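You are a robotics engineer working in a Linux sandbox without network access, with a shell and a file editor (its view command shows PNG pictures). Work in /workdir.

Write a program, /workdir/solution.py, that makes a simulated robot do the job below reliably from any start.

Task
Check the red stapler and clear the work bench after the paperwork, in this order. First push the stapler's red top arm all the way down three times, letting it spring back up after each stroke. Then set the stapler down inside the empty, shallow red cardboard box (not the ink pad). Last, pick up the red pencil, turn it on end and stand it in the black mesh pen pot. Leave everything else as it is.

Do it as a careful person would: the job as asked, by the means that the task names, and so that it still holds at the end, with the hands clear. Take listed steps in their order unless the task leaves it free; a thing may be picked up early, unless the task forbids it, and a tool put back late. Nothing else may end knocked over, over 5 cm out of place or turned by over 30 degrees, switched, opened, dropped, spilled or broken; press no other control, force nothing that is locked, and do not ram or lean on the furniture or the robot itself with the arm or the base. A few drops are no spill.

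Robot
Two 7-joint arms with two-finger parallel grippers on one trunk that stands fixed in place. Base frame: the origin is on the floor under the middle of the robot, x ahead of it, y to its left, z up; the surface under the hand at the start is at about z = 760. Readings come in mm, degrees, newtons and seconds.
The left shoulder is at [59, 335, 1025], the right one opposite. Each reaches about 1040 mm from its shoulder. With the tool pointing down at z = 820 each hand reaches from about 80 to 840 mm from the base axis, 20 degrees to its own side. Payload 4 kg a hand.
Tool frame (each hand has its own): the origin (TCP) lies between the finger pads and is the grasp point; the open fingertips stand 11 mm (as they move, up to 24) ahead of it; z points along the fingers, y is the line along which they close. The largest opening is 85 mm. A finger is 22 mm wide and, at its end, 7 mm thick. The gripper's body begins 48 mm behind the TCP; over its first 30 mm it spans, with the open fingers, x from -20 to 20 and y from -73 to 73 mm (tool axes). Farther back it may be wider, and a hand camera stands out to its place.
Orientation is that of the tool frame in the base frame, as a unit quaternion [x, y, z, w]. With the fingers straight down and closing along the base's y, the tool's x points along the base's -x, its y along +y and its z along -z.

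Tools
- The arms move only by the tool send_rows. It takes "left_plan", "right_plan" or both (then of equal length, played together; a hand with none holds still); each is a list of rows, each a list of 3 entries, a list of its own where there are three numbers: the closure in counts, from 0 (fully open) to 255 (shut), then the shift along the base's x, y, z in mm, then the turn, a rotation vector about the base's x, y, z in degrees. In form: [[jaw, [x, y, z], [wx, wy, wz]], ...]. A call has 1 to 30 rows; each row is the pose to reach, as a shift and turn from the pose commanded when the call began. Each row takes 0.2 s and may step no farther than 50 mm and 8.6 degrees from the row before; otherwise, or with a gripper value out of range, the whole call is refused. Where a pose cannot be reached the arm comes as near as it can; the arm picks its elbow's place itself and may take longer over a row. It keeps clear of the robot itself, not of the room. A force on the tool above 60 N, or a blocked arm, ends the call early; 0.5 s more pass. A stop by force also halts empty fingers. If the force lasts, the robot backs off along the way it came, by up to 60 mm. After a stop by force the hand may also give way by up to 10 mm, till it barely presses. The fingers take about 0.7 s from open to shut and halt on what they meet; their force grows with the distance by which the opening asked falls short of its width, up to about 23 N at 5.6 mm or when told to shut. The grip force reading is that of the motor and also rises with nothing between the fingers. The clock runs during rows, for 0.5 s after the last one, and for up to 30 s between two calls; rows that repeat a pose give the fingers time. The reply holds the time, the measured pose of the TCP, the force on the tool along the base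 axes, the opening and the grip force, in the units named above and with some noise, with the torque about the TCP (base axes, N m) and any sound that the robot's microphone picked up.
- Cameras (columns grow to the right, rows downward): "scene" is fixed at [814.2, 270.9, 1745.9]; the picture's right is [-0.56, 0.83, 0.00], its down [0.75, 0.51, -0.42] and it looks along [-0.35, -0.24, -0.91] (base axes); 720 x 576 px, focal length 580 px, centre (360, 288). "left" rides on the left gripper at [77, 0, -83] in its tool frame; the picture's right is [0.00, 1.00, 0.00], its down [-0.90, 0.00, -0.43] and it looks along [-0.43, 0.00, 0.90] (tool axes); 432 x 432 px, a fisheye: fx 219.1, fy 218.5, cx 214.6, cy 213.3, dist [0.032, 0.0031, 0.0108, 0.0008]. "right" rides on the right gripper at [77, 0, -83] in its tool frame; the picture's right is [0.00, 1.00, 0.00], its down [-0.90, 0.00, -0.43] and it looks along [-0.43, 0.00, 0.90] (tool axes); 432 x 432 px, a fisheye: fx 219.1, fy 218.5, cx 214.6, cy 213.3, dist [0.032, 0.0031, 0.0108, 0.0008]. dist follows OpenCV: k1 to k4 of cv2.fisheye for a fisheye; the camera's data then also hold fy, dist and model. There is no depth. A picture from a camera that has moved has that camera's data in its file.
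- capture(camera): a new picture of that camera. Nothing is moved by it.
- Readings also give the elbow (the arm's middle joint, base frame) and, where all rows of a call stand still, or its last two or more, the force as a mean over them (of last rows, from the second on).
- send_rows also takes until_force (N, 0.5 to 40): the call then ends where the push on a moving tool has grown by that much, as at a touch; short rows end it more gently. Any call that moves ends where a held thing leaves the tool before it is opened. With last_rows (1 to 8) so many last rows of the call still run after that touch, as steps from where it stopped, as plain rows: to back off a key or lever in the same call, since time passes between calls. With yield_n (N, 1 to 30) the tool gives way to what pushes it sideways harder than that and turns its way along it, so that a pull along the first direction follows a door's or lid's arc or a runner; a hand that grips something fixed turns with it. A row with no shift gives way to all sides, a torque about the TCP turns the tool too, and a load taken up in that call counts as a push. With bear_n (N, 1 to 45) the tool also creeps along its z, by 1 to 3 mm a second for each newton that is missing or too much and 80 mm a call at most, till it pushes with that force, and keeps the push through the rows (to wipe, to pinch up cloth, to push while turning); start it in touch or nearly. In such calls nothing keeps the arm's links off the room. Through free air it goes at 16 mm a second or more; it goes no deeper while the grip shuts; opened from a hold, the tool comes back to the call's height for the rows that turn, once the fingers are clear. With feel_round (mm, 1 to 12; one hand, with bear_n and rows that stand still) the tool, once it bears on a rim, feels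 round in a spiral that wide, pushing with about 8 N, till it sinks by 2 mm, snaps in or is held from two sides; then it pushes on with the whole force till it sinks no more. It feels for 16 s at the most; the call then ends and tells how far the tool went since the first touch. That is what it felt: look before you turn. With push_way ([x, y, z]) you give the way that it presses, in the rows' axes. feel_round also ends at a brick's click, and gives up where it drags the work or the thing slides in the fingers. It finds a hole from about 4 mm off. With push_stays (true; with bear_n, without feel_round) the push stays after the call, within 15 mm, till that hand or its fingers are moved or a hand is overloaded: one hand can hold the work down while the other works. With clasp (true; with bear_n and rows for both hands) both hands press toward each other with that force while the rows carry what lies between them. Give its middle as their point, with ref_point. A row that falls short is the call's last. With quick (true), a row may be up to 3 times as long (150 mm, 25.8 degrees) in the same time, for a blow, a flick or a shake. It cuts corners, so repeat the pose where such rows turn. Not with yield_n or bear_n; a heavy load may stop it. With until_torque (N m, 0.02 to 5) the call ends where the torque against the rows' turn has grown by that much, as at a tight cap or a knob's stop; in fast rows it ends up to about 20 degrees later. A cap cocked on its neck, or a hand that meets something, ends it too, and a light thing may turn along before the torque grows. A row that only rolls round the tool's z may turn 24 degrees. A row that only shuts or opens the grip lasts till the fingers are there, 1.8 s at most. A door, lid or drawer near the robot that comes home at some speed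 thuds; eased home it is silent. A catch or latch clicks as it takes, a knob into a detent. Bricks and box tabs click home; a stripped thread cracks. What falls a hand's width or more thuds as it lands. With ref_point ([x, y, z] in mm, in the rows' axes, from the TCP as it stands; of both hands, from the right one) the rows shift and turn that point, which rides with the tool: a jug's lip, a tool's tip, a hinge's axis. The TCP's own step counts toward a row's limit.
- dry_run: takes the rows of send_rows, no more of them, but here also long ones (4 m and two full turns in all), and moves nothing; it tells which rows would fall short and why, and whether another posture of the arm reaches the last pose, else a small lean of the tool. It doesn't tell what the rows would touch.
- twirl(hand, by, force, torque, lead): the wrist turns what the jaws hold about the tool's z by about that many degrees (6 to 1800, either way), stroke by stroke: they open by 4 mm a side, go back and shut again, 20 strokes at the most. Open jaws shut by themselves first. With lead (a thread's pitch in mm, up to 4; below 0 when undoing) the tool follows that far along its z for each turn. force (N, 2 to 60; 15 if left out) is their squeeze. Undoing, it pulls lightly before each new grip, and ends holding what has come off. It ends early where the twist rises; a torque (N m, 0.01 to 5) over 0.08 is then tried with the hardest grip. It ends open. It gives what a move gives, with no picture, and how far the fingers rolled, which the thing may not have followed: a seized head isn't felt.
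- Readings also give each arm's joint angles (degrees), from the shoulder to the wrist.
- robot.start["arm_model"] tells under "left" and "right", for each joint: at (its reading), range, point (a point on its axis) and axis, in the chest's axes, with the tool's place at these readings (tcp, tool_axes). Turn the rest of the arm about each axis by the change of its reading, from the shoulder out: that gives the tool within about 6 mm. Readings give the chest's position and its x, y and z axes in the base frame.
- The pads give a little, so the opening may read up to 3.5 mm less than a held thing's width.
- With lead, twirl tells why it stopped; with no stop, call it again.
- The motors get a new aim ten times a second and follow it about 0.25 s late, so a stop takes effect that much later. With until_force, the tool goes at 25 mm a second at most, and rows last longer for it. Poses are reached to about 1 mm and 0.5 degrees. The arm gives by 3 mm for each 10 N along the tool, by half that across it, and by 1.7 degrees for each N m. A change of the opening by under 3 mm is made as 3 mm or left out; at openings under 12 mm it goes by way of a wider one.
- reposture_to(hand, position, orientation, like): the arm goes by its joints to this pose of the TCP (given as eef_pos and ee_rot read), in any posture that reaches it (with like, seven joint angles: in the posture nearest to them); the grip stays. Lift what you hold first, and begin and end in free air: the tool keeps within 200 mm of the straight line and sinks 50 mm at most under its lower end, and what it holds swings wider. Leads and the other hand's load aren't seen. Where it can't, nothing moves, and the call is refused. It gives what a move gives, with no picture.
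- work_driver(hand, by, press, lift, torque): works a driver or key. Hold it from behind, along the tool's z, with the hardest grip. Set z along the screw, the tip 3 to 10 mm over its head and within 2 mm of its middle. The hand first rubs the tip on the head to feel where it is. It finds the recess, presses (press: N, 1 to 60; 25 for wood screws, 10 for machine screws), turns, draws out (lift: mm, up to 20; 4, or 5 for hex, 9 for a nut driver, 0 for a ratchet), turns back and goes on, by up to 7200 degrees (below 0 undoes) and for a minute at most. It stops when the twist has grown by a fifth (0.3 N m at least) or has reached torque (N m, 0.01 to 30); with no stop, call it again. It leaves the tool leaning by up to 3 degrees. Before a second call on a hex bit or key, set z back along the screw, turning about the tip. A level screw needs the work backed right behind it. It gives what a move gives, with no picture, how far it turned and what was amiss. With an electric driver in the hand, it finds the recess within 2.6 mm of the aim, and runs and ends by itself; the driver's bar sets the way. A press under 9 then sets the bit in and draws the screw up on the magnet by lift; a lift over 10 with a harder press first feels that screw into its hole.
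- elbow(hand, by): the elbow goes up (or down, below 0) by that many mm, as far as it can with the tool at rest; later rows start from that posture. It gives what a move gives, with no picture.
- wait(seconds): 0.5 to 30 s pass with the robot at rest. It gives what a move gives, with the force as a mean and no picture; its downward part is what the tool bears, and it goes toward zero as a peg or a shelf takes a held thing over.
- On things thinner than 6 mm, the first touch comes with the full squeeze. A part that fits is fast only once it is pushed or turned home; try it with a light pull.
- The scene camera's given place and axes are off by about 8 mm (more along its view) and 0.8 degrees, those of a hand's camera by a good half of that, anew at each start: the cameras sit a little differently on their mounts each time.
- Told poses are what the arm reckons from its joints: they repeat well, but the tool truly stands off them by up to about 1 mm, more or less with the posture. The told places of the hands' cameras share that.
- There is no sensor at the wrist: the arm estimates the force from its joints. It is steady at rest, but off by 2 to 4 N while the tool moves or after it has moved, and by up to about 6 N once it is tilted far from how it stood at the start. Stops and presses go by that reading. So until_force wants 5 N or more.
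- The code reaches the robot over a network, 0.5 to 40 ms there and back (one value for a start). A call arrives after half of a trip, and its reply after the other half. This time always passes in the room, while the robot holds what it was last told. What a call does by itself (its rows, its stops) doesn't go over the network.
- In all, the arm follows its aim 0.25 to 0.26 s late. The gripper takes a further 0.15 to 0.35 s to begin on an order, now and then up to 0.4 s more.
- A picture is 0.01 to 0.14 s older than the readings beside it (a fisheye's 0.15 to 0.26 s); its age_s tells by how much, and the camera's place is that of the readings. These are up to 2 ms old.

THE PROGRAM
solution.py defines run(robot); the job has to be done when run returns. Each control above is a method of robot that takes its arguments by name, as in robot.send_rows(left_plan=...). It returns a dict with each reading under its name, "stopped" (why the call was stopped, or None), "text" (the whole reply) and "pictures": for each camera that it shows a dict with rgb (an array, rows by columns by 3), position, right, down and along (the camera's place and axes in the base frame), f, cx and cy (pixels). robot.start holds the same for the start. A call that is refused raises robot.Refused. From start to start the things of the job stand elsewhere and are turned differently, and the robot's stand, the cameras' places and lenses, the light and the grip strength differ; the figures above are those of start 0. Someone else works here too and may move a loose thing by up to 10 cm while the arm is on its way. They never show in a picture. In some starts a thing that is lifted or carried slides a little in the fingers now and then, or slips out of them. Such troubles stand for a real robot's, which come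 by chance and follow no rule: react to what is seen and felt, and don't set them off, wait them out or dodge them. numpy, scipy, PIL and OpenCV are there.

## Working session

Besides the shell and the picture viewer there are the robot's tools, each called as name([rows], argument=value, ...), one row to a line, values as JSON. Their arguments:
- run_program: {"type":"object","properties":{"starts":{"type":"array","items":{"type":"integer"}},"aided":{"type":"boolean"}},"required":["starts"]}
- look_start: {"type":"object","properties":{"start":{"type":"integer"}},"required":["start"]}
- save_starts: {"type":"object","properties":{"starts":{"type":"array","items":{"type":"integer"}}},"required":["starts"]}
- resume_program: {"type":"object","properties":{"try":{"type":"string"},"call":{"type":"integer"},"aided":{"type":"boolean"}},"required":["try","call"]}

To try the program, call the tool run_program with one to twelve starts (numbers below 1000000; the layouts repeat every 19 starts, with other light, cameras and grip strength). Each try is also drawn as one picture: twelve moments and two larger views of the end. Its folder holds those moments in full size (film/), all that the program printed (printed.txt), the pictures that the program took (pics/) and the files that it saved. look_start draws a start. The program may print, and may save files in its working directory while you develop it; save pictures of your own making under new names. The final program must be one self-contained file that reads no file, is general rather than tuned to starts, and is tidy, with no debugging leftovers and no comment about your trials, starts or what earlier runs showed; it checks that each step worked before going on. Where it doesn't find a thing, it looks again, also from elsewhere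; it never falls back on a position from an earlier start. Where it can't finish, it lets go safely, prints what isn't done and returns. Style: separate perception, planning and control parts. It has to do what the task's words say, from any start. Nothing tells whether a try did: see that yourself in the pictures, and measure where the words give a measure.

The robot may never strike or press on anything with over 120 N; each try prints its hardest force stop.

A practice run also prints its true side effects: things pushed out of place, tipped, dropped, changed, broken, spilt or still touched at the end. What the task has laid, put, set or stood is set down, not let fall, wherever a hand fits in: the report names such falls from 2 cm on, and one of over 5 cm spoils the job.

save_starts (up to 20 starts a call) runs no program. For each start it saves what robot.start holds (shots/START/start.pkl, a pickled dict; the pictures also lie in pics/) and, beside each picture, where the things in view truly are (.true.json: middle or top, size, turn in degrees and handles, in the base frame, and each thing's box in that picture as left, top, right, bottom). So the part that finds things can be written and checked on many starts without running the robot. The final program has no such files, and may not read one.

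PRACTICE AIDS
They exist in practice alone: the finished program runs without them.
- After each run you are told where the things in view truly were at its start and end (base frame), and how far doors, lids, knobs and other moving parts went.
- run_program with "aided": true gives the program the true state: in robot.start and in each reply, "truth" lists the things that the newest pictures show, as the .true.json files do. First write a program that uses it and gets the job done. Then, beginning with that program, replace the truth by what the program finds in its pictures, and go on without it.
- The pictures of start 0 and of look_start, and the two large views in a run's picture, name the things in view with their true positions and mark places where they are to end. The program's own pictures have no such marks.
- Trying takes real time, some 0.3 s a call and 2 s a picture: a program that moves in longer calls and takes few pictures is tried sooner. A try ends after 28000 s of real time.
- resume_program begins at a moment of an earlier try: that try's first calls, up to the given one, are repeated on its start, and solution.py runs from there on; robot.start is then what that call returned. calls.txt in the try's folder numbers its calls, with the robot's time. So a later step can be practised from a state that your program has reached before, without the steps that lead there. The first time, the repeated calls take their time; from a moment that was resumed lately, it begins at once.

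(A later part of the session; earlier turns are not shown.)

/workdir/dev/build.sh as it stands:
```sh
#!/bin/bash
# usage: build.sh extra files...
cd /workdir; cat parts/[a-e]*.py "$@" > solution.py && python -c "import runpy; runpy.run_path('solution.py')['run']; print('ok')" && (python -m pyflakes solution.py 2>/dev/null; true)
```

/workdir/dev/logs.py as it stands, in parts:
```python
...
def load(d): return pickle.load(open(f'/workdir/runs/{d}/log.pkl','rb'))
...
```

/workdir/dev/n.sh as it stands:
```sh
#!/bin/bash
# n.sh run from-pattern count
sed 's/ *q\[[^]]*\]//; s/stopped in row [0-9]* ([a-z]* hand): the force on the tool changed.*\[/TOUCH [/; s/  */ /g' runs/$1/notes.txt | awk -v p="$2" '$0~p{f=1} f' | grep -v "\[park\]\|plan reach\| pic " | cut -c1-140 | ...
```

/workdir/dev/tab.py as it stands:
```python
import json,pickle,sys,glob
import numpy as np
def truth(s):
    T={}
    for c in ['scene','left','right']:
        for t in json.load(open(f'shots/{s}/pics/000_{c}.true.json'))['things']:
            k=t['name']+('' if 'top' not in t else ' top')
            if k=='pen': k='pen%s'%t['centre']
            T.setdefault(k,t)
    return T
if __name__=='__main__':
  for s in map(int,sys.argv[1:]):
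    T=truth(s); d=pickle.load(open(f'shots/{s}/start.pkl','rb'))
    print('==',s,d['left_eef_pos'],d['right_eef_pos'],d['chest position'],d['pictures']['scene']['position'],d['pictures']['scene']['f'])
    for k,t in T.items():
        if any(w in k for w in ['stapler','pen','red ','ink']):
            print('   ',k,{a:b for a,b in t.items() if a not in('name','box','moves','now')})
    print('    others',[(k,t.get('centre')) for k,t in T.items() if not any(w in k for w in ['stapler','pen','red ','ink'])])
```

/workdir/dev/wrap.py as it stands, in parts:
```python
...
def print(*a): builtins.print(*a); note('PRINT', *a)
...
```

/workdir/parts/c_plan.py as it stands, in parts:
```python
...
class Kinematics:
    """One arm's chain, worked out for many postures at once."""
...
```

```bash
cd /workdir/dev && python3 - <<'E'
from tplan import *
for s in range(19):
    S=pickle.load(open(f'shots/{s}/start.pkl','rb')); print(s,Kinematics(S,'left').shoulder.round(),S['chest position'],S['left_eef_pos'],S['left_joint angles'])
E
head -40 ../runs/008_start5/notes.txt | cut -c1-150
```

```text
0 [  59.  335. 1025.] [0.1, -0.1, 1024.8] [506.3, 197.8, 1048.0] [-15.4, 30.9, -54.4, 77.6, 24.8, 83.7, 142.4]
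1 [  61.  335. 1025.] [0.0, 0.1, 1024.7] [440.0, 132.7, 1057.9] [9.0, 18.5, -25.6, 83.9, 8.0, 79.4, 145.1]
2 [  61.  335. 1025.] [0.3, 0.0, 1024.8] [414.6, 198.4, 1101.7] [2.1, 10.2, -22.1, 85.8, 3.8, 84.8, 155.8]
3 [  60.  335. 1025.] [-0.1, -0.1, 1024.8] [428.4, 166.9, 1096.0] [4.5, 14.1, -25.3, 82.4, 6.0, 84.8, 150.2]
4 [  57.  334. 1025.] [-0.1, 0.1, 1024.8] [470.8, 271.7, 1087.7] [-34.9, 27.1, -68.8, 81.0, 25.2, 88.6, 147.8]
5 [  64.  326. 1025.] [0.0, 0.1, 1024.9] [468.4, 274.3, 1089.1] [137.1, -42.6, 81.2, 84.2, 42.8, 100.2, 130.4]
6 [  56.  334. 1025.] [-0.2, -0.1, 1024.6] [464.0, 283.7, 1012.7] [-39.0, 31.5, -71.6, 93.4, 30.6, 77.5, 143.1]
7 [  58.  335. 1025.] [-0.1, -0.1, 1024.7] [477.6, 259.1, 1007.1] [-16.3, 21.8, -36.2, 91.5, 13.2, 71.1, 157.7]
8 [  59.  335. 1025.] [0.1, 0.0, 1024.7] [505.9, 198.2, 1023.6] [-9.5, 28.0, -41.5, 81.2, 18.5, 77.6, 147.5]
9 [  59.  335. 1025.] [0.0, -0.1, 1024.7] [491.4, 231.3, 1000.2] [-11.6, 24.7, -35.9, 88.9, 14.9, 71.3, 153.4]
10 [  61.  335. 1025.] [-0.0, -0.0, 1024.7] [536.4, 83.9, 1010.7] [12.1, 35.8, -29.2, 67.2, 16.7, 81.0, 140.9]
11 [  58.  335. 1025.] [-0.0, -0.2, 1024.9] [414.6, 199.0, 1090.8] [-27.6, 19.2, -66.0, 86.9, 17.6, 85.3, 141.3]
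12 [  61.  335. 1025.] [-0.0, 0.2, 1024.8] [449.4, 97.2, 1030.2] [13.4, 23.0, -25.9, 83.1, 10.2, 76.2, 140.0]
13 [  61.  335. 1025.] [-0.2, 0.0, 1024.7] [442.2, 125.9, 1089.8] [7.6, 19.2, -29.8, 77.8, 9.4, 85.5, 143.3]
14 [  59.  335. 1025.] [-0.1, 0.0, 1024.7] [501.3, 209.8, 1039.9] [-7.6, 24.8, -35.1, 80.6, 14.3, 79.0, 152.2]
15 [  60.  335. 1025.] [-0.0, -0.1, 1024.8] [427.5, 168.0, 1101.1] [-2.2, 15.1, -34.7, 81.6, 8.5, 85.9, 147.9]
16 [  59.  335. 1025.] [0.1, -0.1, 1024.7] [477.8, 259.8, 1032.7] [-9.9, 18.9, -26.6, 88.4, 8.6, 74.7, 162.2]
17 [  59.  335. 1025.] [-0.0, 0.1, 1024.6] [499.1, 213.6, 1016.0] [-9.0, 25.6, -36.1, 84.4, 15.3, 75.0, 151.6]
18 [  60.  335. 1024.] [0.1, -0.0, 1024.5] [425.5, 174.2, 1102.6] [-3.9, 14.6, -35.6, 82.1, 8.4, 86.0, 148.4]
     plan reach right 0.2
#1 3.4 r 14 [ 399.6 -400.2 1059.6] F[-0.3  1.   0.5] op 85.2 q[-12   6   0  98   0  76 102]   [park]
     plan reach left 1.2
#2 6.8 l 14 [ 399.8  400.4 1059.7] F[ 1.9 -0.4  0.7] op 85.2 q[100 -25  88 100  25  82  73]   [park]
#3 12.4 l swing [ 399.7  400.7 1060.4] F[-1.1  0.6  0.9] op 85.2 q[-10   6   2  98   0  76 102]   [park]
     plan reach left 0.3
#4 15.3 l 12 [690.2 262.1 949.8] F[-0.1 -0.1 -1.6] op 85.2 q[ -3  50  -4  49 -12  82  92]   [look_around]
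#5 pic 0 left calibrate_cameras/look_around
     plan reach left 0.6
#6 19.0 l 15 [556.  -14.1 936.5] F[-1.4  0.2  1.3] op 85.2 q[ 70  37  46  91 -25  39  -9]   [look_around]
#7 pic 1 left calibrate_cameras/look_around
     plan reach left 0.4
#8 22.0 l 12 [647.2  74.4 957.4] F[-1.  -2.5  0. ] op 85.2 q[ 45  56  55  46 -36  90 -68]   [look_around]
#9 pic 2 left calibrate_cameras/look_around
     plan reach left 0.9
#10 24.8 l 11 [ 503.2  262.6 1017.5] F[ 0.3 -0.7  0.8] op 85.2 q[ 37  21  42  91 -17  71  35]   [park]
#11 27.3 l 10 [ 401.   400.2 1059.5] F[ 1.3 -1.2  0.7] op 85.2 q[ 20   6  36  99  -4  76 106]   [park]
#12 29.6 l swing [ 400.   400.2 1059.8] F[1.1 0.8 0.5] op 85.2 q[ -8   6   4  98   0  76 102]   [park]
     calibrate left True [-0.9  2.2  3.9 -0.2  0.2 -0. ]
     plan reach right 0.3
#13 33.1 r 12 [ 690.3 -262.8  950.1] F[-1.6  0.5 -0.5] op 85.2 q[ -4  50  -6  49 -11  82  91]   [look_around]
#14 pic 3 right calibrate_cameras/look_around
     plan reach right 0.6
#15 36.5 r 14 [555.3  13.9 937.5] F[ 0.5 -0.6 -0.3] op 85.2 q[ 69  37  46  91 -24  40  -9]   [look_around]
#16 pic 4 right calibrate_cameras/look_around
     plan reach right 0.4
#17 39.5 r 12 [647.6 -74.2 956.8] F[-0.6  1.5  0.5] op 85.2 q[ 45  56  56  47 -37  89 -68]   [look_around]
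#18 pic 5 right calibrate_cameras/look_around
     plan reach right 0.9
#19 42.4 r 11 [ 504.5 -262.9 1017. ] F[-1.1  1.3 -0.9] op 85.2 q[ 37  21  42  91 -17  71  34]   [park]
#20 45.0 r 10 [ 400.5 -399.4 1059.7] F[-0.9 -0.8  0.1] op 85.2 q[ 20   6  36  99  -3  76 106]   [park]
#21 47.3 r swing [ 400.4 -400.2 1060.4] F[-0.8  0.9 -0.3] op 85.2 q[ -6   6   6  98   0  76 103]   [park]
     calibrate right True [-0.4 -0.8  8.6  0.  -0.1  0.3]
#22 pic 6 scene calibrate_cameras
     calibrate scene True [ 3.9 -1.1 -3.5  0.1  0.6 -0.1]
#23 pic 7 scene press_stapler/locate
     keep  stapler 0.97 at [706.3  43.7 760. ] yaw 179 ERR [-0.3  1.3  0.   0.1]
     keep  red card box 0.96 at [626.8 281.  758.9] yaw 71 ERR [ 1.6  1.4  0.  -0.4]
     keep  pen pot 0.84 at [870.  148.9 760. ] yaw 0 ERR [ 1.1 -0.   0.   0. ]
     keep  pencil 0.79 at [585.3 -73.2 764. ] yaw 116 ERR [-0.5 -0.3  0.   0.4]
```

```bash
cd /workdir && dev/build.sh dev/wrap.py && python3 -c "import ast;ast.parse(open('solution.py').read())"
```

```text
ok
```

run_program(starts=[4,9,10,6,7,11,14,15,16,17], aided=true)

```text
start 4: the program ran to its end; ended at 282 s after 178 calls; force stops 0; side effects: none; picture: runs/010_start4/film.png
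truly, at the start (base frame, mm): stapler arm middle [583.0, -159.0, 801.0], turned to -0.0 degrees (shut 0.0, open 9.0); stapler middle [583.0, -158.0, 776.0], turned -73.0 degrees; red box top [511.0, 264.0, 764.0], turned -130.0 degrees; pencil middle [553.0, 27.0, 764.0], turned -161.0 degrees; pen pot top [770.0, 200.0, 764.0], turned -90.0 degrees; red card box middle [511.0, 264.0, 773.0], turned -130.0 degrees; pen middle [758.0, 196.0, 825.0], turned -100.0 degrees; pen middle [775.0, 192.0, 824.0], turned -104.0 degrees; pen pot middle [770.0, 200.0, 809.0], turned -90.0 degrees; new paperback middle [758.0, -158.0, 782.0], turned -97.0 degrees
truly, at the end (base frame, mm): stapler arm middle [513.0, 262.0, 805.0], turned to -0.0 degrees (shut 0.0, open 9.0); stapler middle [512.0, 263.0, 780.0], turned -40.0 degrees; pencil middle [802.0, 198.0, 849.0], turned 150.0 degrees; pen pot top [771.0, 200.0, 764.0], turned -90.0 degrees; red card box middle [511.0, 264.0, 773.0], turned -130.0 degrees
truly, parts that move: stapler arm turns from 0 (shut) to 9 (open) degrees: -0 at the start, -0 to 9 on the way, -0 at the end; left bench drawer slides from 0 (shut) to 320 (open) mm: 0 at the start, 0 to 0 on the way, 0 at the end; right bench drawer slides from 0 (shut) to 320 (open) mm: 0 at the start, 0 to 0 on the way, 0 at the end; disc player play key slides from 0 (shut) to 2 (open) mm: -0 at the start, -0 to -0 on the way, -0 at the end; disc player skip key slides from 0 (shut) to 2 (open) mm: -0 at the start, -0 to -0 on the way, -0 at the end; disc player open catch slides from 0 (shut) to 6 (open) mm: -0 at the start, -0 to -0 on the way, -0 at the end; disc player lid turns from 0 (shut) to 100 (open) degrees: 0.1 at the start, 0.1 to 0.1 on the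 way, 0.1 at the end
Trying to set the stapler in the box: the stapler has slid down in the fingers.
Trying to stand the pencil in the pot: stopped in row 1 (left hand): the held thing left the tool; the commanded pose is now the measured one.
The job is done.

start 9: the program ran to its end; ended at 257 s after 159 calls; force stops 0; side effects: none; picture: runs/010_start9/film.png
truly, at the start (base frame, mm): stapler arm middle [647.0, -245.0, 801.0], turned to -0.0 degrees (shut 0.0, open 9.0); stapler middle [648.0, -244.0, 776.0], turned -148.0 degrees; red box top [570.0, 309.0, 764.0], turned -31.0 degrees; pencil middle [664.0, -57.0, 764.0], turned 164.0 degrees; pen pot top [820.0, 150.0, 764.0], turned -90.0 degrees; red card box middle [570.0, 309.0, 773.0], turned -31.0 degrees; pen middle [808.0, 146.0, 825.0], turned -100.0 degrees; pen middle [825.0, 142.0, 824.0], turned -104.0 degrees; pen pot middle [820.0, 150.0, 809.0], turned -90.0 degrees; left bench drawer middle [689.0, 395.0, 645.0], slid to 0.0 (shut 0.0, open 320.0)
truly, at the end (base frame, mm): stapler arm middle [570.0, 308.0, 805.0], turned to -0.0 degrees (shut 0.0, open 9.0); stapler middle [571.0, 310.0, 780.0], turned -121.0 degrees; red box top [570.0, 309.0, 764.0], turned -31.0 degrees; pencil middle [857.0, 151.0, 850.0], turned 14.0 degrees; pen pot top [825.0, 150.0, 764.0], turned -87.0 degrees; red card box middle [570.0, 309.0, 773.0], turned -31.0 degrees
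truly, parts that move: stapler arm turns from 0 (shut) to 9 (open) degrees: -0 at the start, -0 to 9 on the way, -0 at the end; left bench drawer slides from 0 (shut) to 320 (open) mm: 0 at the start, 0 to 0 on the way, 0 at the end; right bench drawer slides from 0 (shut) to 320 (open) mm: 0 at the start, 0 to 0 on the way, 0 at the end; disc player play key slides from 0 (shut) to 2 (open) mm: -0 at the start, -0 to -0 on the way, -0 at the end; disc player skip key slides from 0 (shut) to 2 (open) mm: -0 at the start, -0 to -0 on the way, -0 at the end; disc player open catch slides from 0 (shut) to 6 (open) mm: -0 at the start, -0 to -0 on the way, -0 at the end
The job is done.

start 10: the program ran to its end; ended at 232 s after 145 calls; force stops 0; side effects: none; picture: runs/010_start10/film.png
truly, at the start (base frame, mm): stapler arm middle [688.0, -187.0, 801.0], turned to -0.0 degrees (shut 0.0, open 9.0); stapler middle [688.0, -185.0, 776.0], turned -92.0 degrees; red box top [590.0, 0.0, 764.0], turned -177.0 degrees; pencil middle [680.0, -340.0, 764.0], turned -39.0 degrees; pen pot top [870.0, 100.0, 764.0], turned -90.0 degrees; red card box middle [590.0, 0.0, 773.0], turned -177.0 degrees; pen middle [858.0, 96.0, 825.0], turned -100.0 degrees; pen middle [875.0, 92.0, 824.0], turned -104.0 degrees; pen pot middle [870.0, 100.0, 809.0], turned -90.0 degrees; recipe card middle [845.0, -90.0, 761.0], turned -86.0 degrees
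truly, at the end (base frame, mm): stapler arm middle [590.0, -1.0, 805.0], turned to -0.0 degrees (shut 0.0, open 9.0); stapler middle [590.0, 1.0, 780.0], turned -86.0 degrees; red box top [590.0, 0.0, 764.0], turned -177.0 degrees; pencil middle [904.0, 105.0, 849.0], turned -153.0 degrees; pen pot top [873.0, 100.0, 764.0], turned -89.0 degrees
truly, parts that move: stapler arm turns from 0 (shut) to 9 (open) degrees: -0 at the start, -0 to 9 on the way, -0 at the end; left bench drawer slides from 0 (shut) to 320 (open) mm: 0 at the start, 0 to 0 on the way, 0 at the end; iron heat dial turns from 0 (shut) to 270 (open) degrees: 0 at the start, 0 to 0 on the way, 0 at the end; right bench drawer slides from 0 (shut) to 320 (open) mm: 0 at the start, 0 to 0 on the way, 0 at the end; disc player play key slides from 0 (shut) to 2 (open) mm: -0 at the start, -0 to -0 on the way, -0 at the end; disc player skip key slides from 0 (shut) to 2 (open) mm: -0 at the start, -0 to -0 on the way, -0 at the end; disc player open catch slides from 0 (shut) to 6 (open) mm: -0 at the start, -0 to -0 on the way, -0 at the end
Trying to set the stapler in the box: the stapler has slid down in the fingers.
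The job is done.

start 6: the program ran to its end; ended at 324 s after 190 calls; force stops 0; side effects: none; picture: runs/010_start6/film.png
truly, at the start (base frame, mm): stapler arm middle [578.0, 78.0, 801.0], turned to -0.0 degrees (shut 0.0, open 9.0); stapler middle [579.0, 78.0, 776.0], turned -176.0 degrees; red box top [559.0, 329.0, 764.0], turned -94.0 degrees; pencil middle [600.0, -207.0, 764.0], turned -96.0 degrees; pen pot top [770.0, 200.0, 764.0], turned -90.0 degrees; red card box middle [559.0, 329.0, 773.0], turned -94.0 degrees; new paperback middle [758.0, -158.0, 782.0], turned -97.0 degrees; paperback book middle [755.0, -160.0, 768.0], turned -84.0 degrees; pen middle [758.0, 196.0, 825.0], turned -100.0 degrees; pen middle [775.0, 192.0, 824.0], turned -104.0 degrees; recipe card middle [745.0, 10.0, 761.0], turned -86.0 degrees; pen pot middle [770.0, 200.0, 809.0], turned -90.0 degrees; cassette middle [745.0, -330.0, 764.0], turned -100.0 degrees; right bench drawer middle [639.0, -165.0, 645.0], slid to 0.0 (shut 0.0, open 320.0); left bench drawer middle [639.0, 445.0, 645.0], slid to 0.0 (shut 0.0, open 320.0)
truly, at the end (base frame, mm): stapler arm middle [561.0, 329.0, 805.0], turned to -0.0 degrees (shut 0.0, open 9.0); stapler middle [560.0, 329.0, 780.0], turned -4.0 degrees; pencil middle [801.0, 205.0, 850.0], turned -156.0 degrees; pen pot top [770.0, 200.0, 764.0], turned -90.0 degrees; red card box middle [559.0, 329.0, 773.0], turned -94.0 degrees
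truly, parts that move: stapler arm turns from 0 (shut) to 9 (open) degrees: -0 at the start, -0 to 9 on the way, -0 at the end; right bench drawer slides from 0 (shut) to 320 (open) mm: 0 at the start, 0 to 0 on the way, 0 at the end; left bench drawer slides from 0 (shut) to 320 (open) mm: 0 at the start, 0 to 0 on the way, 0 at the end; disc player play key slides from 0 (shut) to 2 (open) mm: -0 at the start, -0 to -0 on the way, -0 at the end; disc player skip key slides from 0 (shut) to 2 (open) mm: -0 at the start, -0 to -0 on the way, -0 at the end; disc player open catch slides from 0 (shut) to 6 (open) mm: -0 at the start, -0 to -0 on the way, -0 at the end; disc player lid turns from 0 (shut) to 100 (open) degrees: 0.1 at the start, 0.1 to 0.1 on the way, 0.1 at the end
The job is done.

start 7: the program ran to its end; ended at 233 s after 144 calls; force stops 0; side effects: none; picture: runs/010_start7/film.png
truly, at the start (base frame, mm): stapler arm middle [504.0, 31.0, 801.0], turned to -0.0 degrees (shut 0.0, open 9.0); stapler middle [504.0, 33.0, 776.0], turned -91.0 degrees; red box top [587.0, 380.0, 764.0], turned -48.0 degrees; pencil middle [655.0, -252.0, 764.0], turned -43.0 degrees; pen pot top [820.0, 200.0, 764.0], turned -90.0 degrees; red card box middle [587.0, 380.0, 773.0], turned -48.0 degrees; pen middle [808.0, 196.0, 825.0], turned -100.0 degrees; pen middle [825.0, 192.0, 824.0], turned -104.0 degrees; pen pot middle [820.0, 200.0, 809.0], turned -90.0 degrees
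truly, at the end (base frame, mm): stapler arm middle [588.0, 381.0, 805.0], turned to -0.0 degrees (shut 0.0, open 9.0); stapler middle [587.0, 380.0, 780.0], turned 43.0 degrees; pencil middle [851.0, 205.0, 850.0], turned -161.0 degrees; pen pot top [820.0, 200.0, 764.0], turned -90.0 degrees; red card box middle [587.0, 380.0, 773.0], turned -48.0 degrees
truly, parts that move: stapler arm turns from 0 (shut) to 9 (open) degrees: -0 at the start, -0 to 9 on the way, -0 at the end; left bench drawer slides from 0 (shut) to 320 (open) mm: 0 at the start, 0 to 0 on the way, 0 at the end; right bench drawer slides from 0 (shut) to 320 (open) mm: 0 at the start, 0 to 0 on the way, 0 at the end; disc player play key slides from 0 (shut) to 2 (open) mm: -0 at the start, -0 to -0 on the way, -0 at the end; disc player skip key slides from 0 (shut) to 2 (open) mm: -0 at the start, -0 to -0 on the way, -0 at the end; disc player open catch slides from 0 (shut) to 6 (open) mm: -0 at the start, -0 to -0 on the way, -0 at the end
Trying to set the stapler in the box: the fingers met something beside the stapler.
The job is done.

start 11: the program ran to its end; ended at 277 s after 173 calls; force stops 0; side effects: none; picture: runs/010_start11/film.png
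truly, at the start (base frame, mm): stapler arm middle [614.0, -268.0, 801.0], turned to -0.0 degrees (shut 0.0, open 9.0); stapler middle [613.0, -268.0, 776.0], turned 25.0 degrees; red box top [596.0, 359.0, 764.0], turned 180.0 degrees; pencil middle [678.0, -27.0, 764.0], turned 92.0 degrees; pen pot top [870.0, 150.0, 764.0], turned -90.0 degrees; red card box middle [596.0, 359.0, 773.0], turned 180.0 degrees; new paperback middle [858.0, -208.0, 782.0], turned -97.0 degrees
truly, at the end (base frame, mm): stapler arm middle [597.0, 361.0, 805.0], turned to -0.0 degrees (shut 0.0, open 9.0); stapler middle [596.0, 360.0, 780.0], turned 89.0 degrees; pencil middle [900.0, 157.0, 849.0], turned -152.0 degrees; pen pot top [870.0, 150.0, 764.0], turned -90.0 degrees; red card box middle [596.0, 359.0, 773.0], turned 180.0 degrees
truly, parts that move: stapler arm turns from 0 (shut) to 9 (open) degrees: -0 at the start, -0 to 9 on the way, -0 at the end; left bench drawer slides from 0 (shut) to 320 (open) mm: 0 at the start, 0 to 0 on the way, 0 at the end; right bench drawer slides from 0 (shut) to 320 (open) mm: 0 at the start, 0 to 0 on the way, 0 at the end; disc player play key slides from 0 (shut) to 2 (open) mm: -0 at the start, -0 to -0 on the way, -0 at the end; disc player skip key slides from 0 (shut) to 2 (open) mm: -0 at the start, -0 to -0 on the way, -0 at the end; disc player open catch slides from 0 (shut) to 6 (open) mm: -0 at the start, -0 to -0 on the way, -0 at the end
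Trying to set the stapler in the box: the stapler is not where it was.
The job is done.

start 14: the program ran to its end; ended at 390 s after 232 calls; force stops 0; side effects: none; picture: runs/010_start14/film.png
truly, at the start (base frame, mm): stapler arm middle [695.0, -188.0, 801.0], turned to -0.0 degrees (shut 0.0, open 9.0); stapler middle [696.0, -188.0, 776.0], turned 165.0 degrees; red box top [636.0, 283.0, 764.0], turned -106.0 degrees; pencil middle [599.0, -333.0, 764.0], turned 25.0 degrees; pen pot top [870.0, 150.0, 764.0], turned -90.0 degrees; red card box middle [636.0, 283.0, 773.0], turned -106.0 degrees; pen middle [858.0, 146.0, 825.0], turned -100.0 degrees; pen middle [875.0, 142.0, 824.0], turned -104.0 degrees; pen pot middle [870.0, 150.0, 809.0], turned -90.0 degrees
truly, at the end (base frame, mm): stapler arm middle [635.0, 283.0, 805.0], turned to -0.0 degrees (shut 0.0, open 9.0); stapler middle [637.0, 283.0, 780.0], turned 164.0 degrees; pencil middle [902.0, 154.0, 850.0], turned 15.0 degrees; pen pot top [871.0, 150.0, 764.0], turned -90.0 degrees; red card box middle [636.0, 283.0, 773.0], turned -106.0 degrees
truly, parts that move: stapler arm turns from 0 (shut) to 9 (open) degrees: -0 at the start, -0 to 9 on the way, -0 at the end; left bench drawer slides from 0 (shut) to 320 (open) mm: 0 at the start, 0 to 0 on the way, 0 at the end; right bench drawer slides from 0 (shut) to 320 (open) mm: 0 at the start, 0 to 0 on the way, 0 at the end; disc player play key slides from 0 (shut) to 2 (open) mm: -0 at the start, -0 to -0 on the way, -0 at the end; disc player skip key slides from 0 (shut) to 2 (open) mm: -0 at the start, -0 to -0 on the way, -0 at the end; disc player open catch slides from 0 (shut) to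 6 (open) mm: -0 at the start, -0 to -0 on the way, -0 at the end
Trying to press the stapler three times: the stapler's arm is not under the fingers.
Trying to set the stapler in the box: the stapler has slid down in the fingers.
Trying to set the stapler in the box: the stapler has slid down in the fingers.
Trying to stand the pencil in the pot: stopped in row 3 (right hand): the held thing left the tool; the commanded pose is now the measured one.
Trying to stand the pencil in the pot: stopped in row 3 (right hand): the held thing left the tool; the commanded pose is now the measured one.
Trying to stand the pencil in the pot: stopped in row 3 (right hand): the held thing left the tool; the commanded pose is now the measured one.
The job is done.

start 15: the program ran to its end; ended at 262 s after 175 calls; force stops 0; side effects: none; picture: runs/010_start15/film.png
truly, at the start (base frame, mm): stapler arm middle [623.0, -219.0, 801.0], turned to -0.0 degrees (shut 0.0, open 9.0); stapler middle [624.0, -218.0, 776.0], turned -119.0 degrees; red box top [555.0, 413.0, 764.0], turned -139.0 degrees; pencil middle [470.0, -81.0, 764.0], turned -114.0 degrees; pen pot top [770.0, 200.0, 764.0], turned -90.0 degrees; new paperback middle [758.0, -158.0, 782.0], turned -97.0 degrees; paperback book middle [755.0, -160.0, 768.0], turned -84.0 degrees; cassette middle [745.0, -330.0, 764.0], turned -100.0 degrees; right bench drawer middle [639.0, -165.0, 645.0], slid to 0.0 (shut 0.0, open 320.0); recipe card middle [745.0, 10.0, 761.0], turned -86.0 degrees; cassette middle [740.0, -460.0, 764.0], turned -82.0 degrees; red card box middle [555.0, 413.0, 773.0], turned -139.0 degrees; pen middle [758.0, 196.0, 825.0], turned -100.0 degrees; disc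 player play key middle [875.0, -315.0, 801.0], slid to -0.0 (shut 0.0, open 2.0); disc player skip key middle [875.0, -344.0, 801.0], slid to -0.0 (shut 0.0, open 2.0); pen middle [775.0, 192.0, 824.0], turned -104.0 degrees
truly, at the end (base frame, mm): stapler arm middle [556.0, 412.0, 805.0], turned to -0.0 degrees (shut 0.0, open 9.0); stapler middle [555.0, 413.0, 780.0], turned -49.0 degrees; pencil middle [800.0, 206.0, 850.0], turned -159.0 degrees; pen pot top [770.0, 200.0, 764.0], turned -90.0 degrees; red card box middle [555.0, 413.0, 773.0], turned -139.0 degrees
truly, parts that move: stapler arm turns from 0 (shut) to 9 (open) degrees: -0 at the start, -0 to 9 on the way, -0 at the end; right bench drawer slides from 0 (shut) to 320 (open) mm: 0 at the start, 0 to 0 on the way, 0 at the end; disc player play key slides from 0 (shut) to 2 (open) mm: -0 at the start, -0 to -0 on the way, -0 at the end; disc player skip key slides from 0 (shut) to 2 (open) mm: -0 at the start, -0 to -0 on the way, -0 at the end; left bench drawer slides from 0 (shut) to 320 (open) mm: 0 at the start, 0 to 0 on the way, 0 at the end; disc player open catch slides from 0 (shut) to 6 (open) mm: -0 at the start, -0 to -0 on the way, -0 at the end; disc player lid turns from 0 (shut) to 100 (open) degrees: 0.1 at the start, 0.1 to 0.1 on the way, 0.1 at the end
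The job is done.

start 16: the program ran to its end; ended at 686 s after 378 calls; force stops 0; side effects: none; picture: runs/010_start16/film.png
truly, at the start (base frame, mm): stapler arm middle [665.0, 124.0, 801.0], turned to -0.0 degrees (shut 0.0, open 9.0); stapler middle [666.0, 125.0, 776.0], turned -136.0 degrees; red box top [601.0, 295.0, 764.0], turned 178.0 degrees; pencil middle [704.0, -212.0, 764.0], turned 94.0 degrees; pen pot top [820.0, 150.0, 764.0], turned -90.0 degrees; red card box middle [601.0, 295.0, 773.0], turned 178.0 degrees; pen middle [808.0, 146.0, 825.0], turned -100.0 degrees; pen middle [825.0, 142.0, 824.0], turned -104.0 degrees; pen pot middle [820.0, 150.0, 809.0], turned -90.0 degrees
truly, at the end (base frame, mm): stapler arm middle [602.0, 294.0, 805.0], turned to -0.0 degrees (shut 0.0, open 9.0); stapler middle [602.0, 295.0, 780.0], turned -92.0 degrees; pencil middle [776.0, 66.0, 764.0], turned 149.0 degrees; pen pot top [820.0, 150.0, 764.0], turned -90.0 degrees; red card box middle [601.0, 294.0, 773.0], turned 178.0 degrees
truly, parts that move: stapler arm turns from 0 (shut) to 9 (open) degrees: -0 at the start, -0 to 9 on the way, -0 at the end; left bench drawer slides from 0 (shut) to 320 (open) mm: 0 at the start, 0 to 0 on the way, 0 at the end; right bench drawer slides from 0 (shut) to 320 (open) mm: 0 at the start, 0 to 0 on the way, 0 at the end; disc player play key slides from 0 (shut) to 2 (open) mm: -0 at the start, -0 to -0 on the way, -0 at the end; disc player skip key slides from 0 (shut) to 2 (open) mm: -0 at the start, -0 to -0 on the way, -0 at the end; disc player open catch slides from 0 (shut) to 6 (open) mm: -0 at the start, -0 to -0 on the way, -0 at the end; disc player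 lid turns from 0 (shut) to 100 (open) degrees: 0.1 at the start, 0.1 to 0.1 on the way, 0.1 at the end; iron heat dial turns from 0 (shut) to 270 (open) degrees: 0 at the start, 0 to 0 on the way, 0 at the end
Trying to stand the pencil in the pot: stopped in row 9 (right hand): the held thing left the tool; the commanded pose is now the measured one.
Trying to stand the pencil in the pot: the pencil is out of reach.
Trying to stand the pencil in the pot: the pencil is out of reach.
Trying to stand the pencil in the pot: the pencil is out of reach.
Trying to stand the pencil in the pot: the pencil is out of reach.
Trying to stand the pencil in the pot: the pencil is out of reach.
Trying to stand the pencil in the pot: the pencil is out of reach.
Trying to stand the pencil in the pot: the pencil is out of reach.
Trying to stand the pencil in the pot: the pencil is out of reach.
Trying to stand the pencil in the pot: the pencil is out of reach.
Not done: stand the pencil in the pot.

start 17: the program ran to its end; ended at 216 s after 134 calls; force stops 0; side effects: none; picture: runs/010_start17/film.png
truly, at the start (base frame, mm): stapler arm middle [682.0, -190.0, 801.0], turned to -0.0 degrees (shut 0.0, open 9.0); stapler middle [682.0, -189.0, 776.0], turned -71.0 degrees; red box top [650.0, 158.0, 764.0], turned -70.0 degrees; pencil middle [584.0, -199.0, 764.0], turned -78.0 degrees; pen pot top [820.0, 200.0, 764.0], turned -90.0 degrees; red card box middle [650.0, 158.0, 773.0], turned -70.0 degrees; pen middle [808.0, 196.0, 825.0], turned -100.0 degrees; pen middle [825.0, 192.0, 824.0], turned -104.0 degrees; pen pot middle [820.0, 200.0, 809.0], turned -90.0 degrees; new paperback middle [808.0, -158.0, 782.0], turned -97.0 degrees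; cassette middle [795.0, -330.0, 764.0], turned -100.0 degrees; paperback book middle [805.0, -160.0, 768.0], turned -84.0 degrees; right bench drawer middle [689.0, -165.0, 645.0], slid to 0.0 (shut 0.0, open 320.0); recipe card middle [795.0, 10.0, 761.0], turned -86.0 degrees; cassette middle [790.0, -460.0, 764.0], turned -82.0 degrees
truly, at the end (base frame, mm): stapler arm middle [649.0, 157.0, 805.0], turned to -0.0 degrees (shut 0.0, open 9.0); stapler middle [650.0, 158.0, 780.0], turned -160.0 degrees; pencil middle [852.0, 204.0, 850.0], turned -160.0 degrees; pen pot top [821.0, 200.0, 764.0], turned -90.0 degrees
truly, parts that move: stapler arm turns from 0 (shut) to 9 (open) degrees: -0 at the start, -0 to 9 on the way, -0 at the end; right bench drawer slides from 0 (shut) to 320 (open) mm: 0 at the start, 0 to 0 on the way, 0 at the end; left bench drawer slides from 0 (shut) to 320 (open) mm: 0 at the start, 0 to 0 on the way, 0 at the end; disc player play key slides from 0 (shut) to 2 (open) mm: -0 at the start, -0 to -0 on the way, -0 at the end; disc player skip key slides from 0 (shut) to 2 (open) mm: -0 at the start, -0 to -0 on the way, -0 at the end; disc player open catch slides from 0 (shut) to 6 (open) mm: -0 at the start, -0 to -0 on the way, -0 at the end
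The job is done.
```

```bash
cd /workdir; for s in 16 14 4; do echo == $s; grep -B7 -A1 "PRINT Trying to stand the pencil in the pot: stopped" runs/010_start$s/notes.txt | sed 's/ *q\[[^]]*\]//; s/stopped in row \([0-9]*\) ([a-z]* hand): the force on the tool changed.*\[/TOUCH [/; s/  */ /g' | cut -c1-150; grep "keep  pencil" runs/010_start$s/notes.txt | awk '{print $5,$6,$7,$8,$9,$10}' | uniq | tr '\n' ';' | cut -c1-900; echo; done
```

```text
== 16
#163 265.2 r 2 [ 707.5 -275.5 786.4] F[ 2.6 0.5 -1.7] op 7.6 [pick_pencil]
#164 266.3 r 3 [ 707.6 -275. 831.9] F[ 1.7 2.2 -1.5] op 7.6 [pick_pencil]
 plan carry_pencil right 2.6
#165 270.3 r 17 [ 680.7 -277.8 881. ] F[ 1.3 0.5 -0.6] op 7.6 [pot_pencil]
#166 274.3 r 17 [690.1 59.1 954.5] F[ 3.6 -1. -0.6] op 7.6 [pot_pencil]
#167 276.5 r 16 [ 723. 117.3 1077.7] F[ 5.4 0. -0.1] op 0.0 stopped in row 9 (right hand): the held thing left the tool; the commanded pose is now the
#168 277.6 l wait [ 400.4 400.2 1060.3] F[ 0.7 -0.4 -0.2] op 84.7 [pot_pencil]
PRINT Trying to stand the pencil in the pot: stopped in row 9 (right hand): the held thing left the tool; the commanded pose is now the measured one.
#169 279.3 r 2 [ 723. 117.2 1077.4] F[ 3.5 0.5 -1.1] op 84.7 [park]
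[ 704.8 -219. 764. ] yaw;[ 704. -218. 764.] yaw 94;[781.9 61.9 764. ] yaw 148;

== 14
#152 230.8 r 6g [ 644.1 -312.7 785. ] F[0.4 0.9 1. ] op 31.9 TOUCH [pick_pencil]
#153 231.6 r 1 [ 644.2 -312.5 786. ] F[ 2.1 -0.1 -1.3] op 31.9 [pick_pencil]
#154 pic 35 right pot_pencil/pick_pencil/confirm
 unmoved True pencil 0.89 at [ 589.4 -337.4 764. ] yaw 24 ERR [-4.1 0.1 0. -1. ] was [ 592.3 -336.6 764. ]
#155 233.2 r 2 [ 644.2 -312.5 786.1] F[ 2. 0. -1.3] op 7.6 [pick_pencil]
#156 234.4 r 3 [ 644.9 -312.4 831.6] F[ 1. -1.3 0.3] op 0.0 stopped in row 3 (right hand): the held thing left the tool; the commanded pose is now the
#157 235.4 l wait [ 400. 400.4 1060.1] F[-0.7 -1.1 -0.2] op 85.1 [pick_pencil]
PRINT Trying to stand the pencil in the pot: stopped in row 3 (right hand): the held thing left the tool; the commanded pose is now the measured one.
#158 237.5 r 8 [ 644.8 -313. 950.4] F[ 2. -1.4 -1. ] op 0.0 [park]
--
#170 262.4 r 6g [ 646.8 -312.5 785. ] F[1.4 0.5 1.7] op 32.5 TOUCH [pick_pencil]
#171 263.1 r 1 [ 646.9 -312.5 786.2] F[ 1.1 0.2 -1.2] op 32.5 [pick_pencil]
#172 pic 40 right pot_pencil/pick_pencil/confirm
 unmoved True pencil 0.88 at [ 591.2 -336.6 764. ] yaw 22 ERR [-3. 0.2 0. -0.9] was [ 594.1 -335.8 764. ]
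#173 265.1 r 2 [ 647. -312.7 786.4] F[ 0.7 -0.2 -1.1] op 6.8 [pick_pencil]
#174 266.5 r 3 [ 647.1 -312.6 831.7] F[-0.5 1.1 -3.3] op 0.0 stopped in row 3 (right hand): the held thing left the tool; the commanded pose is now th
#175 267.5 l wait [ 399.8 400.9 1059.2] F[-0.7 -0.6 0. ] op 85.1 [pick_pencil]
PRINT Trying to stand the pencil in the pot: stopped in row 3 (right hand): the held thing left the tool; the commanded pose is now the measured one.
#176 269.7 r 8 [ 646.6 -312.3 949.8] F[ 1.3 0.4 -2. ] op 0.0 [park]
--
#189 297.4 r 6g [ 647.9 -312.5 785.2] F[0.8 1.1 0.3] op 32.5 TOUCH [pick_pencil]
#190 298.1 r 1 [ 647.8 -312.5 786.2] F[ 1.3 -1.1 -0.7] op 32.5 [pick_pencil]
#191 pic 45 right pot_pencil/pick_pencil/confirm
 unmoved True pencil 0.89 at [ 590.1 -335.1 764. ] yaw 22 ERR [-4.2 -0.1 0. -0.2] tilt 18 was [ 594. -334. 764.]
#192 299.7 r 2 [ 647.8 -312.5 786.3] F[ 1.3 -1.1 -0.7] op 6.5 [pick_pencil]
#193 301.1 r 3 [ 648.2 -312.1 831.5] F[-0.8 -0.7 -1.9] op 0.0 stopped in row 3 (right hand): the held thing left the tool; the commanded pose is now t
#194 302.2 l wait [ 400.3 400.2 1060.1] F[ 2.5 -1. 1.1] op 85.1 [pick_pencil]
PRINT Trying to stand the pencil in the pot: stopped in row 3 (right hand): the held thing left the tool; the commanded pose is now the measured one.
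#195 304.3 r 8 [ 648. -312.2 950.1] F[-0.2 0.2 -2.7] op 0.0 [park]
[ 593. -335.8 764. ] yaw;[ 592.3 -336.6 764. ] yaw;[ 594.3 -335.1 764. ] yaw;[ 594.8 -334.9 764. ] yaw;[ 594.1 -335.8 764. ] yaw;[ 594.7 -333.1 764. ] yaw;[ 594. -334. 764.] yaw 22;[ 597.8 -333. 764. ] yaw;[ 597.7 -333. 764. ] yaw;[ 596.6 -334.1 764. ] yaw;

== 4
#134 pic 29 left pot_pencil/pick_pencil/confirm
 unmoved True pencil 0.90 at [557. 27.6 764. ] yaw -161 ERR [2.5 0.7 0. 0.3] was [559.2 27.2 764. ]
#135 194.4 l 2 [613.5 45.8 786.5] F[-0.6 -1.4 0.6] op 7.6 [pick_pencil]
#136 195.5 l 3 [613.9 45.8 832.2] F[-2.6 -0.6 -1.1] op 7.6 [pick_pencil]
 plan carry_pencil left 3.2
#137 196.1 l 15 [614.2 45.7 830.3] F[-3. -0.8 1.1] op 0.0 stopped in row 1 (left hand): the held thing left the tool; the commanded pose is now the [p
#138 197.2 l wait [614.2 45.7 830.4] F[-3. -0.8 1.1] op 0.0 [pot_pencil]
PRINT Trying to stand the pencil in the pot: stopped in row 1 (left hand): the held thing left the tool; the commanded pose is now the measured one.
#139 199.3 l 8 [614.5 45.9 949.3] F[-3.3 0.2 -1. ] op 0.0 [park]
[560. 28.1 764. ] yaw -161;[559.2 27.2 764. ] yaw -161;[565.1 27.4 764. ] yaw -161;[565.1 27.7 764. ] yaw -161;[563.9 26.5 764. ] yaw -161;
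```

View /workdir/runs/010_start16/film.png

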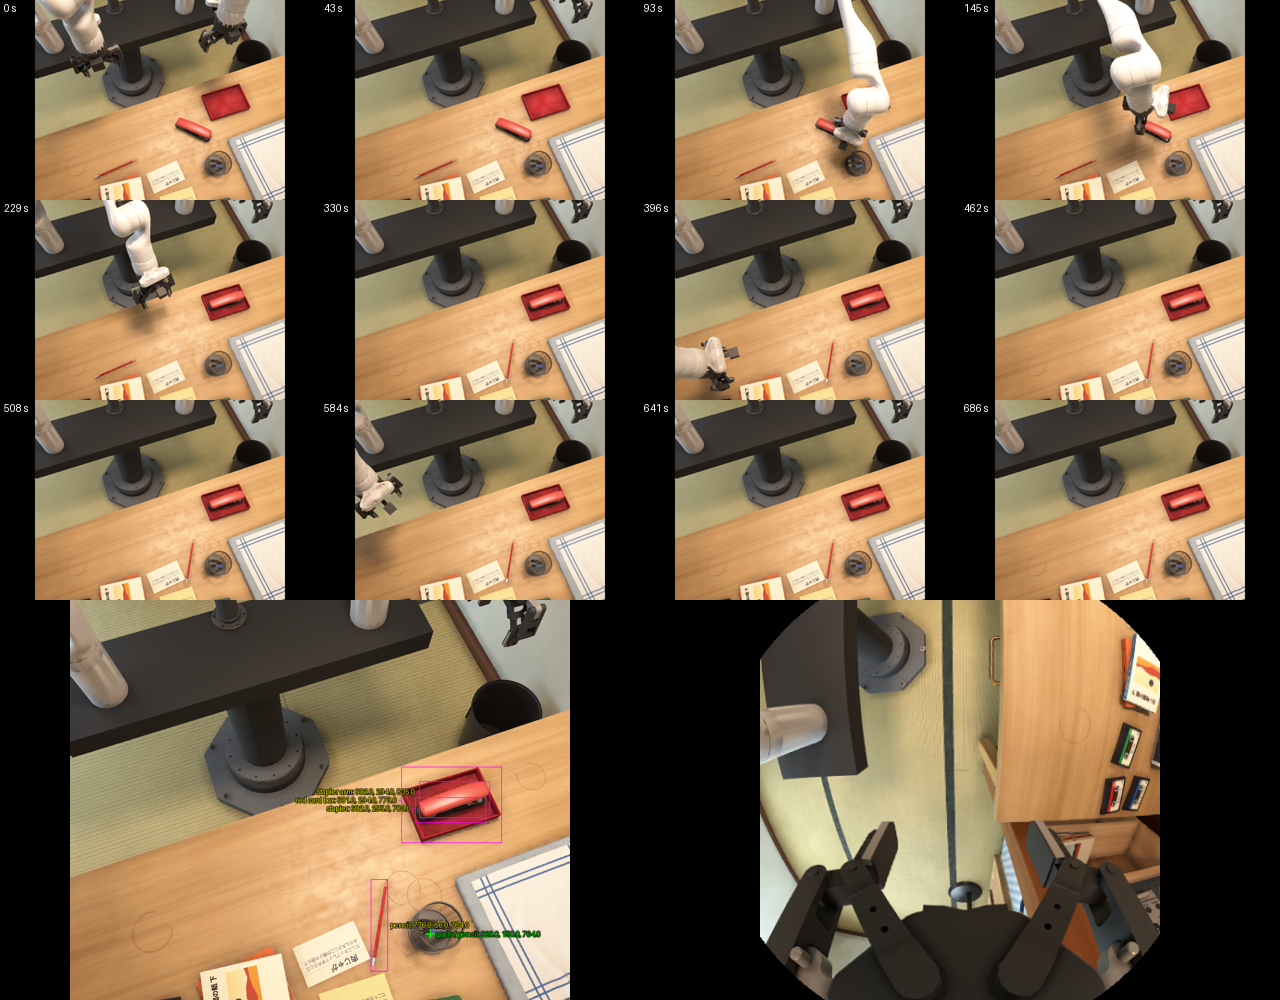

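```bash
cd /workdir && dev/n.sh 010_start14 'press_stapler' 34; echo ....; grep -B6 -A8 "fingers met" runs/010_start7/notes.txt | sed 's/ *q\[[^]]*\]//; s/stopped in row \([0-9]*\) ([a-z]* hand): the force on the tool changed.*\[/TOUCH [/; s/  */ /g' | cut -c1-140; echo ....; grep -c "" runs/010_start6/notes.txt; grep "REJECT" runs/010_*/notes.txt | sed 's/  */ /g' | cut -c1-140 | head -40
```

```text
 keep stapler 0.93 at [ 697.5 -188.5 760. ] yaw -14 ERR [ 1.6 -0.1 0. 0.7]
 keep red card box 0.90 at [635.7 282.9 758.6] yaw 164 ERR [-0.2 -0.2 0. 0. ]
 keep pen pot 0.65 at [870.8 150.3 760. ] yaw 0 ERR [-0.3 0.8 0. 0. ]
 keep pencil 0.94 at [ 593. -335.8 764. ] yaw 25 ERR [-0.1 -0. 0. 0.4]
 plan press right 1.4
#24 49.7 r 14 [ 697.6 -188.5 899.6] F[ 2.1 -0.6 -0.1] op 85.1 [approach]
 keep stapler 0.94 at [ 696. -188.5 760. ] yaw -15 ERR [ 0.1 -0.5 0. 0.2]
 plan press right 0.9
#26 51.6 r 2 [ 697.6 -188.5 899.8] F[ 2.1 -0.6 -0.2] op 0.0 [press_stapler]
#27 52.9 r 4 [ 738.7 -199.8 862.4] F[ 1.2 1.1 -2.2] op 0.0 [touch_stapler]
#28 54.8 r 3g [ 738.7 -200.6 828.8] F[ 2.9 0.2 -0.9] op 0.0 [touch_stapler]
PRINT Trying to press the stapler three times: the stapler's arm is not under the fingers.
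 keep stapler 0.89 at [ 668.9 -129.8 760. ] yaw -26 ERR [ 1.2 -0.3 0. 0.6]
 keep red card box 0.89 at [635.7 282.8 758.5] yaw 164 ERR [-0.2 -0.2 0. 0. ]
 keep pen pot 0.65 at [870.8 150.4 760. ] yaw 0 ERR [-0.4 0.8 0. 0. ]
 keep pencil 0.95 at [ 593. -335.8 764. ] yaw 25 ERR [-0.1 -0. 0. 0.4]
 plan press right 0.4
#33 66.5 r 14 [ 669.1 -129.7 899.9] F[-0.1 -0.2 -2.9] op 85.1 [approach]
 keep stapler 0.95 at [ 667.6 -129.2 760. ] yaw -27 ERR [-0.3 -0.4 0. -0.1]
 plan press right 0.1
#35 68.8 r 2 [ 668.9 -129.7 900. ] F[-0.1 -0.2 -3. ] op 0.0 [press_stapler]
#36 70.2 r 4 [ 707.6 -149.9 862.8] F[-0.1 1.1 0.6] op 0.0 [touch_stapler]
#37 72.0 r 3g [ 707.5 -149.8 842.2] F[ 0. -1.2 1.3] op 0.0 TOUCH [touch_stapler]
 unmoved True stapler 0.98 at [ 668.8 -129.6 759.2] yaw -27 ERR [ 1. -0.2 -0.8 -0.1] was [ 667.6 -129.2 760. ]
#39 73.1 r 3 [ 708.7 -150.4 837.6] F[-0.2 -1.5 11.5] op 0.0 [press_stapler]
#40 74.3 r 3 [ 709.2 -150.7 835.7] F[-0.4 -1.9 13. ] op 0.0 [press_stapler]
#41 75.4 r 3 [ 709.7 -151. 833.5] F[ 0. -2.6 17.5] op 0.0 [press_stapler]
#42 76.5 r 3 [ 710.3 -150.9 831.4] F[-1.5 -3.5 18.3] op 0.0 [press_stapler]
#43 77.7 r 3 [ 710.5 -151.4 829.2] F[ 0.3 -2.6 22. ] op 0.0 [press_stapler]
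#44 78.8 r 3 [ 711.1 -151.5 827.5] F[ 0.2 -3.4 24.4] op 0.0 thud [press_stapler]
#45 80.0 r 3 [ 711.2 -151.6 827.2] F[-2.4 -3.8 29.5] op 0.0 [press_stapler]
#46 81.3 r 4 [ 707.3 -149.6 852. ] F[ 3.3 -0.9 -3.4] op 0.0 [press_stapler]
#47 82.4 r 3 [ 707.6 -149.7 862.9] F[ 0.9 0.7 -1.7] op 0.0 [touch_stapler]
#48 84.2 r 3g [ 707.4 -149.7 842.4] F[ 1.9 -0.7 0. ] op 0.0 TOUCH [touch_stapler]
....
#66 pic 13 left box_stapler/move_stapler/pick_stapler/approach
 keep stapler 0.85 at [504.8 31.4 760. ] yaw 89 ERR [-0.6 0.2 0. 0.4]
 plan move_stapler left 0.5
#67 100.0 l 2 [504.6 31.6 899.9] F[2.7 0.3 0.6] op 62.3 [pick_stapler]
#68 101.3 l 4 [504.4 32. 852.3] F[1.1 1.1 0.2] op 62.3 [pick_stapler]
#69 103.2 l 5g [505.4 31.8 832.9] F[0.5 2.2 2.2] op 62.3 TOUCH [pick_stapler]
PRINT Trying to set the stapler in the box: the fingers met something beside the stapler.
#70 105.3 l 8 [503.8 31.9 950.3] F[ 0.9 -0.1 -2. ] op 62.3 [park]
#71 106.6 l 2 [504.1 32. 949.4] F[ 1.2 0.3 -0.9] op 85.2 [park]
 plan reach left 0.3
#72 109.8 l 13 [ 400.3 399.7 1060.1] F[ 0.2 -0.4 -0.9] op 85.2 [park]
#73 pic 14 scene box_stapler/locate
 keep stapler 0.94 at [561.9 -37.4 760. ] yaw 100 ERR [0.7 1. 0. 0.3]
 keep red card box 0.99 at [586.4 379.2 759.6] yaw 42 ERR [-1. -0.1 0. 0.4]
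 keep pen pot 0.87 at [819.6 199.7 760. ] yaw 0 ERR [ 0.3 -0.4 0. 0. ]
....
289
runs/010_start15/notes.txt: REJECT pen pot 0.22 at [751.3 196.8 760. ] yaw 0 ERR [ 3.2 -18.7 0. 0. ]
runs/010_start16/notes.txt: REJECT pen pot 0.28 at [822.7 124.6 760. ] yaw 0 ERR [25.4 2.7 0. 0. ]
runs/010_start16/notes.txt: REJECT pen pot 0.29 at [822.8 124.6 760. ] yaw 0 ERR [25.4 2.8 0. 0. ]
runs/010_start16/notes.txt: REJECT pen pot 0.29 at [822.9 124.6 760. ] yaw 0 ERR [25.4 2.9 0. 0. ]
runs/010_start16/notes.txt: REJECT pen pot 0.29 at [822.8 124.6 760. ] yaw 0 ERR [25.4 2.8 0. 0. ]
runs/010_start16/notes.txt: REJECT pen pot 0.27 at [823. 124.6 760. ] yaw 0 ERR [25.4 3. 0. 0. ]
runs/010_start16/notes.txt: REJECT pen pot 0.27 at [823. 124.6 760. ] yaw 0 ERR [25.4 3. 0. 0. ]
runs/010_start16/notes.txt: REJECT pen pot 0.27 at [823. 124.6 760. ] yaw 0 ERR [25.4 3. 0. 0. ]
runs/010_start16/notes.txt: REJECT pen pot 0.27 at [823. 124.6 760. ] yaw 0 ERR [25.4 3. 0. 0. ]
runs/010_start16/notes.txt: REJECT pen pot 0.27 at [822.9 124.6 760. ] yaw 0 ERR [25.4 2.9 0. 0. ]
runs/010_start16/notes.txt: REJECT pen pot 0.27 at [823. 124.6 760. ] yaw 0 ERR [25.4 3. 0. 0. ]
runs/010_start16/notes.txt: REJECT pen pot 0.27 at [822.9 124.6 760. ] yaw 0 ERR [25.4 2.9 0. 0. ]
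runs/010_start16/notes.txt: REJECT pen pot 0.27 at [823. 124.6 760. ] yaw 0 ERR [25.4 3. 0. 0. ]
runs/010_start16/notes.txt: REJECT pen pot 0.28 at [822.9 124.6 760. ] yaw 0 ERR [25.4 2.9 0. 0. ]
runs/010_start16/notes.txt: REJECT pen pot 0.27 at [822.9 124.6 760. ] yaw 0 ERR [25.4 2.9 0. 0. ]
runs/010_start16/notes.txt: REJECT pen pot 0.27 at [823. 124.6 760. ] yaw 0 ERR [25.4 3. 0. 0. ]
runs/010_start16/notes.txt: REJECT pen pot 0.27 at [823. 124.6 760. ] yaw 0 ERR [25.4 3. 0. 0. ]
runs/010_start16/notes.txt: REJECT pen pot 0.27 at [823. 124.6 760. ] yaw 0 ERR [25.4 3. 0. 0. ]
runs/010_start16/notes.txt: REJECT pen pot 0.28 at [822.9 124.6 760. ] yaw 0 ERR [25.4 2.9 0. 0. ]
runs/010_start16/notes.txt: REJECT pen pot 0.27 at [823. 124.6 760. ] yaw 0 ERR [25.4 3. 0. 0. ]
runs/010_start16/notes.txt: REJECT pen pot 0.27 at [822.9 124.6 760. ] yaw 0 ERR [25.4 2.9 0. 0. ]
runs/010_start16/notes.txt: REJECT pen pot 0.27 at [823. 124.6 760. ] yaw 0 ERR [25.4 3. 0. 0. ]
runs/010_start16/notes.txt: REJECT pen pot 0.27 at [823. 124.6 760. ] yaw 0 ERR [25.4 3. 0. 0. ]
runs/010_start6/notes.txt: REJECT pen pot 0.30 at [750.1 192.3 760. ] yaw 0 ERR [ 7.7 -19.9 0. 0. ]
runs/010_start6/notes.txt: REJECT pen pot 0.29 at [749.8 193. 760. ] yaw 0 ERR [ 7. -20.2 0. 0. ]
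runs/010_start6/notes.txt: REJECT pen pot 0.29 at [749.8 193. 760. ] yaw 0 ERR [ 7. -20.2 0. 0. ]
runs/010_start6/notes.txt: REJECT pen pot 0.29 at [930.3 165.8 760. ] yaw 0 ERR [ 34.2 160.3 0. 0. ]
runs/010_start9/notes.txt: REJECT pencil 0.64 at [670.3 -58.8 764. ] yaw 163 ERR [-0. 0. 0. -0.6]
runs/010_start9/notes.txt: REJECT pencil 0.63 at [670.3 -58.8 764. ] yaw 163 ERR [-0. 0. 0. -0.6]
runs/010_start9/notes.txt: REJECT pencil 0.64 at [670.3 -58.8 764. ] yaw 163 ERR [-0. 0. 0. -0.6]
runs/010_start9/notes.txt: REJECT pencil 0.64 at [670.3 -58.8 764. ] yaw 164 ERR [-0. 0. 0. -0.4]
```

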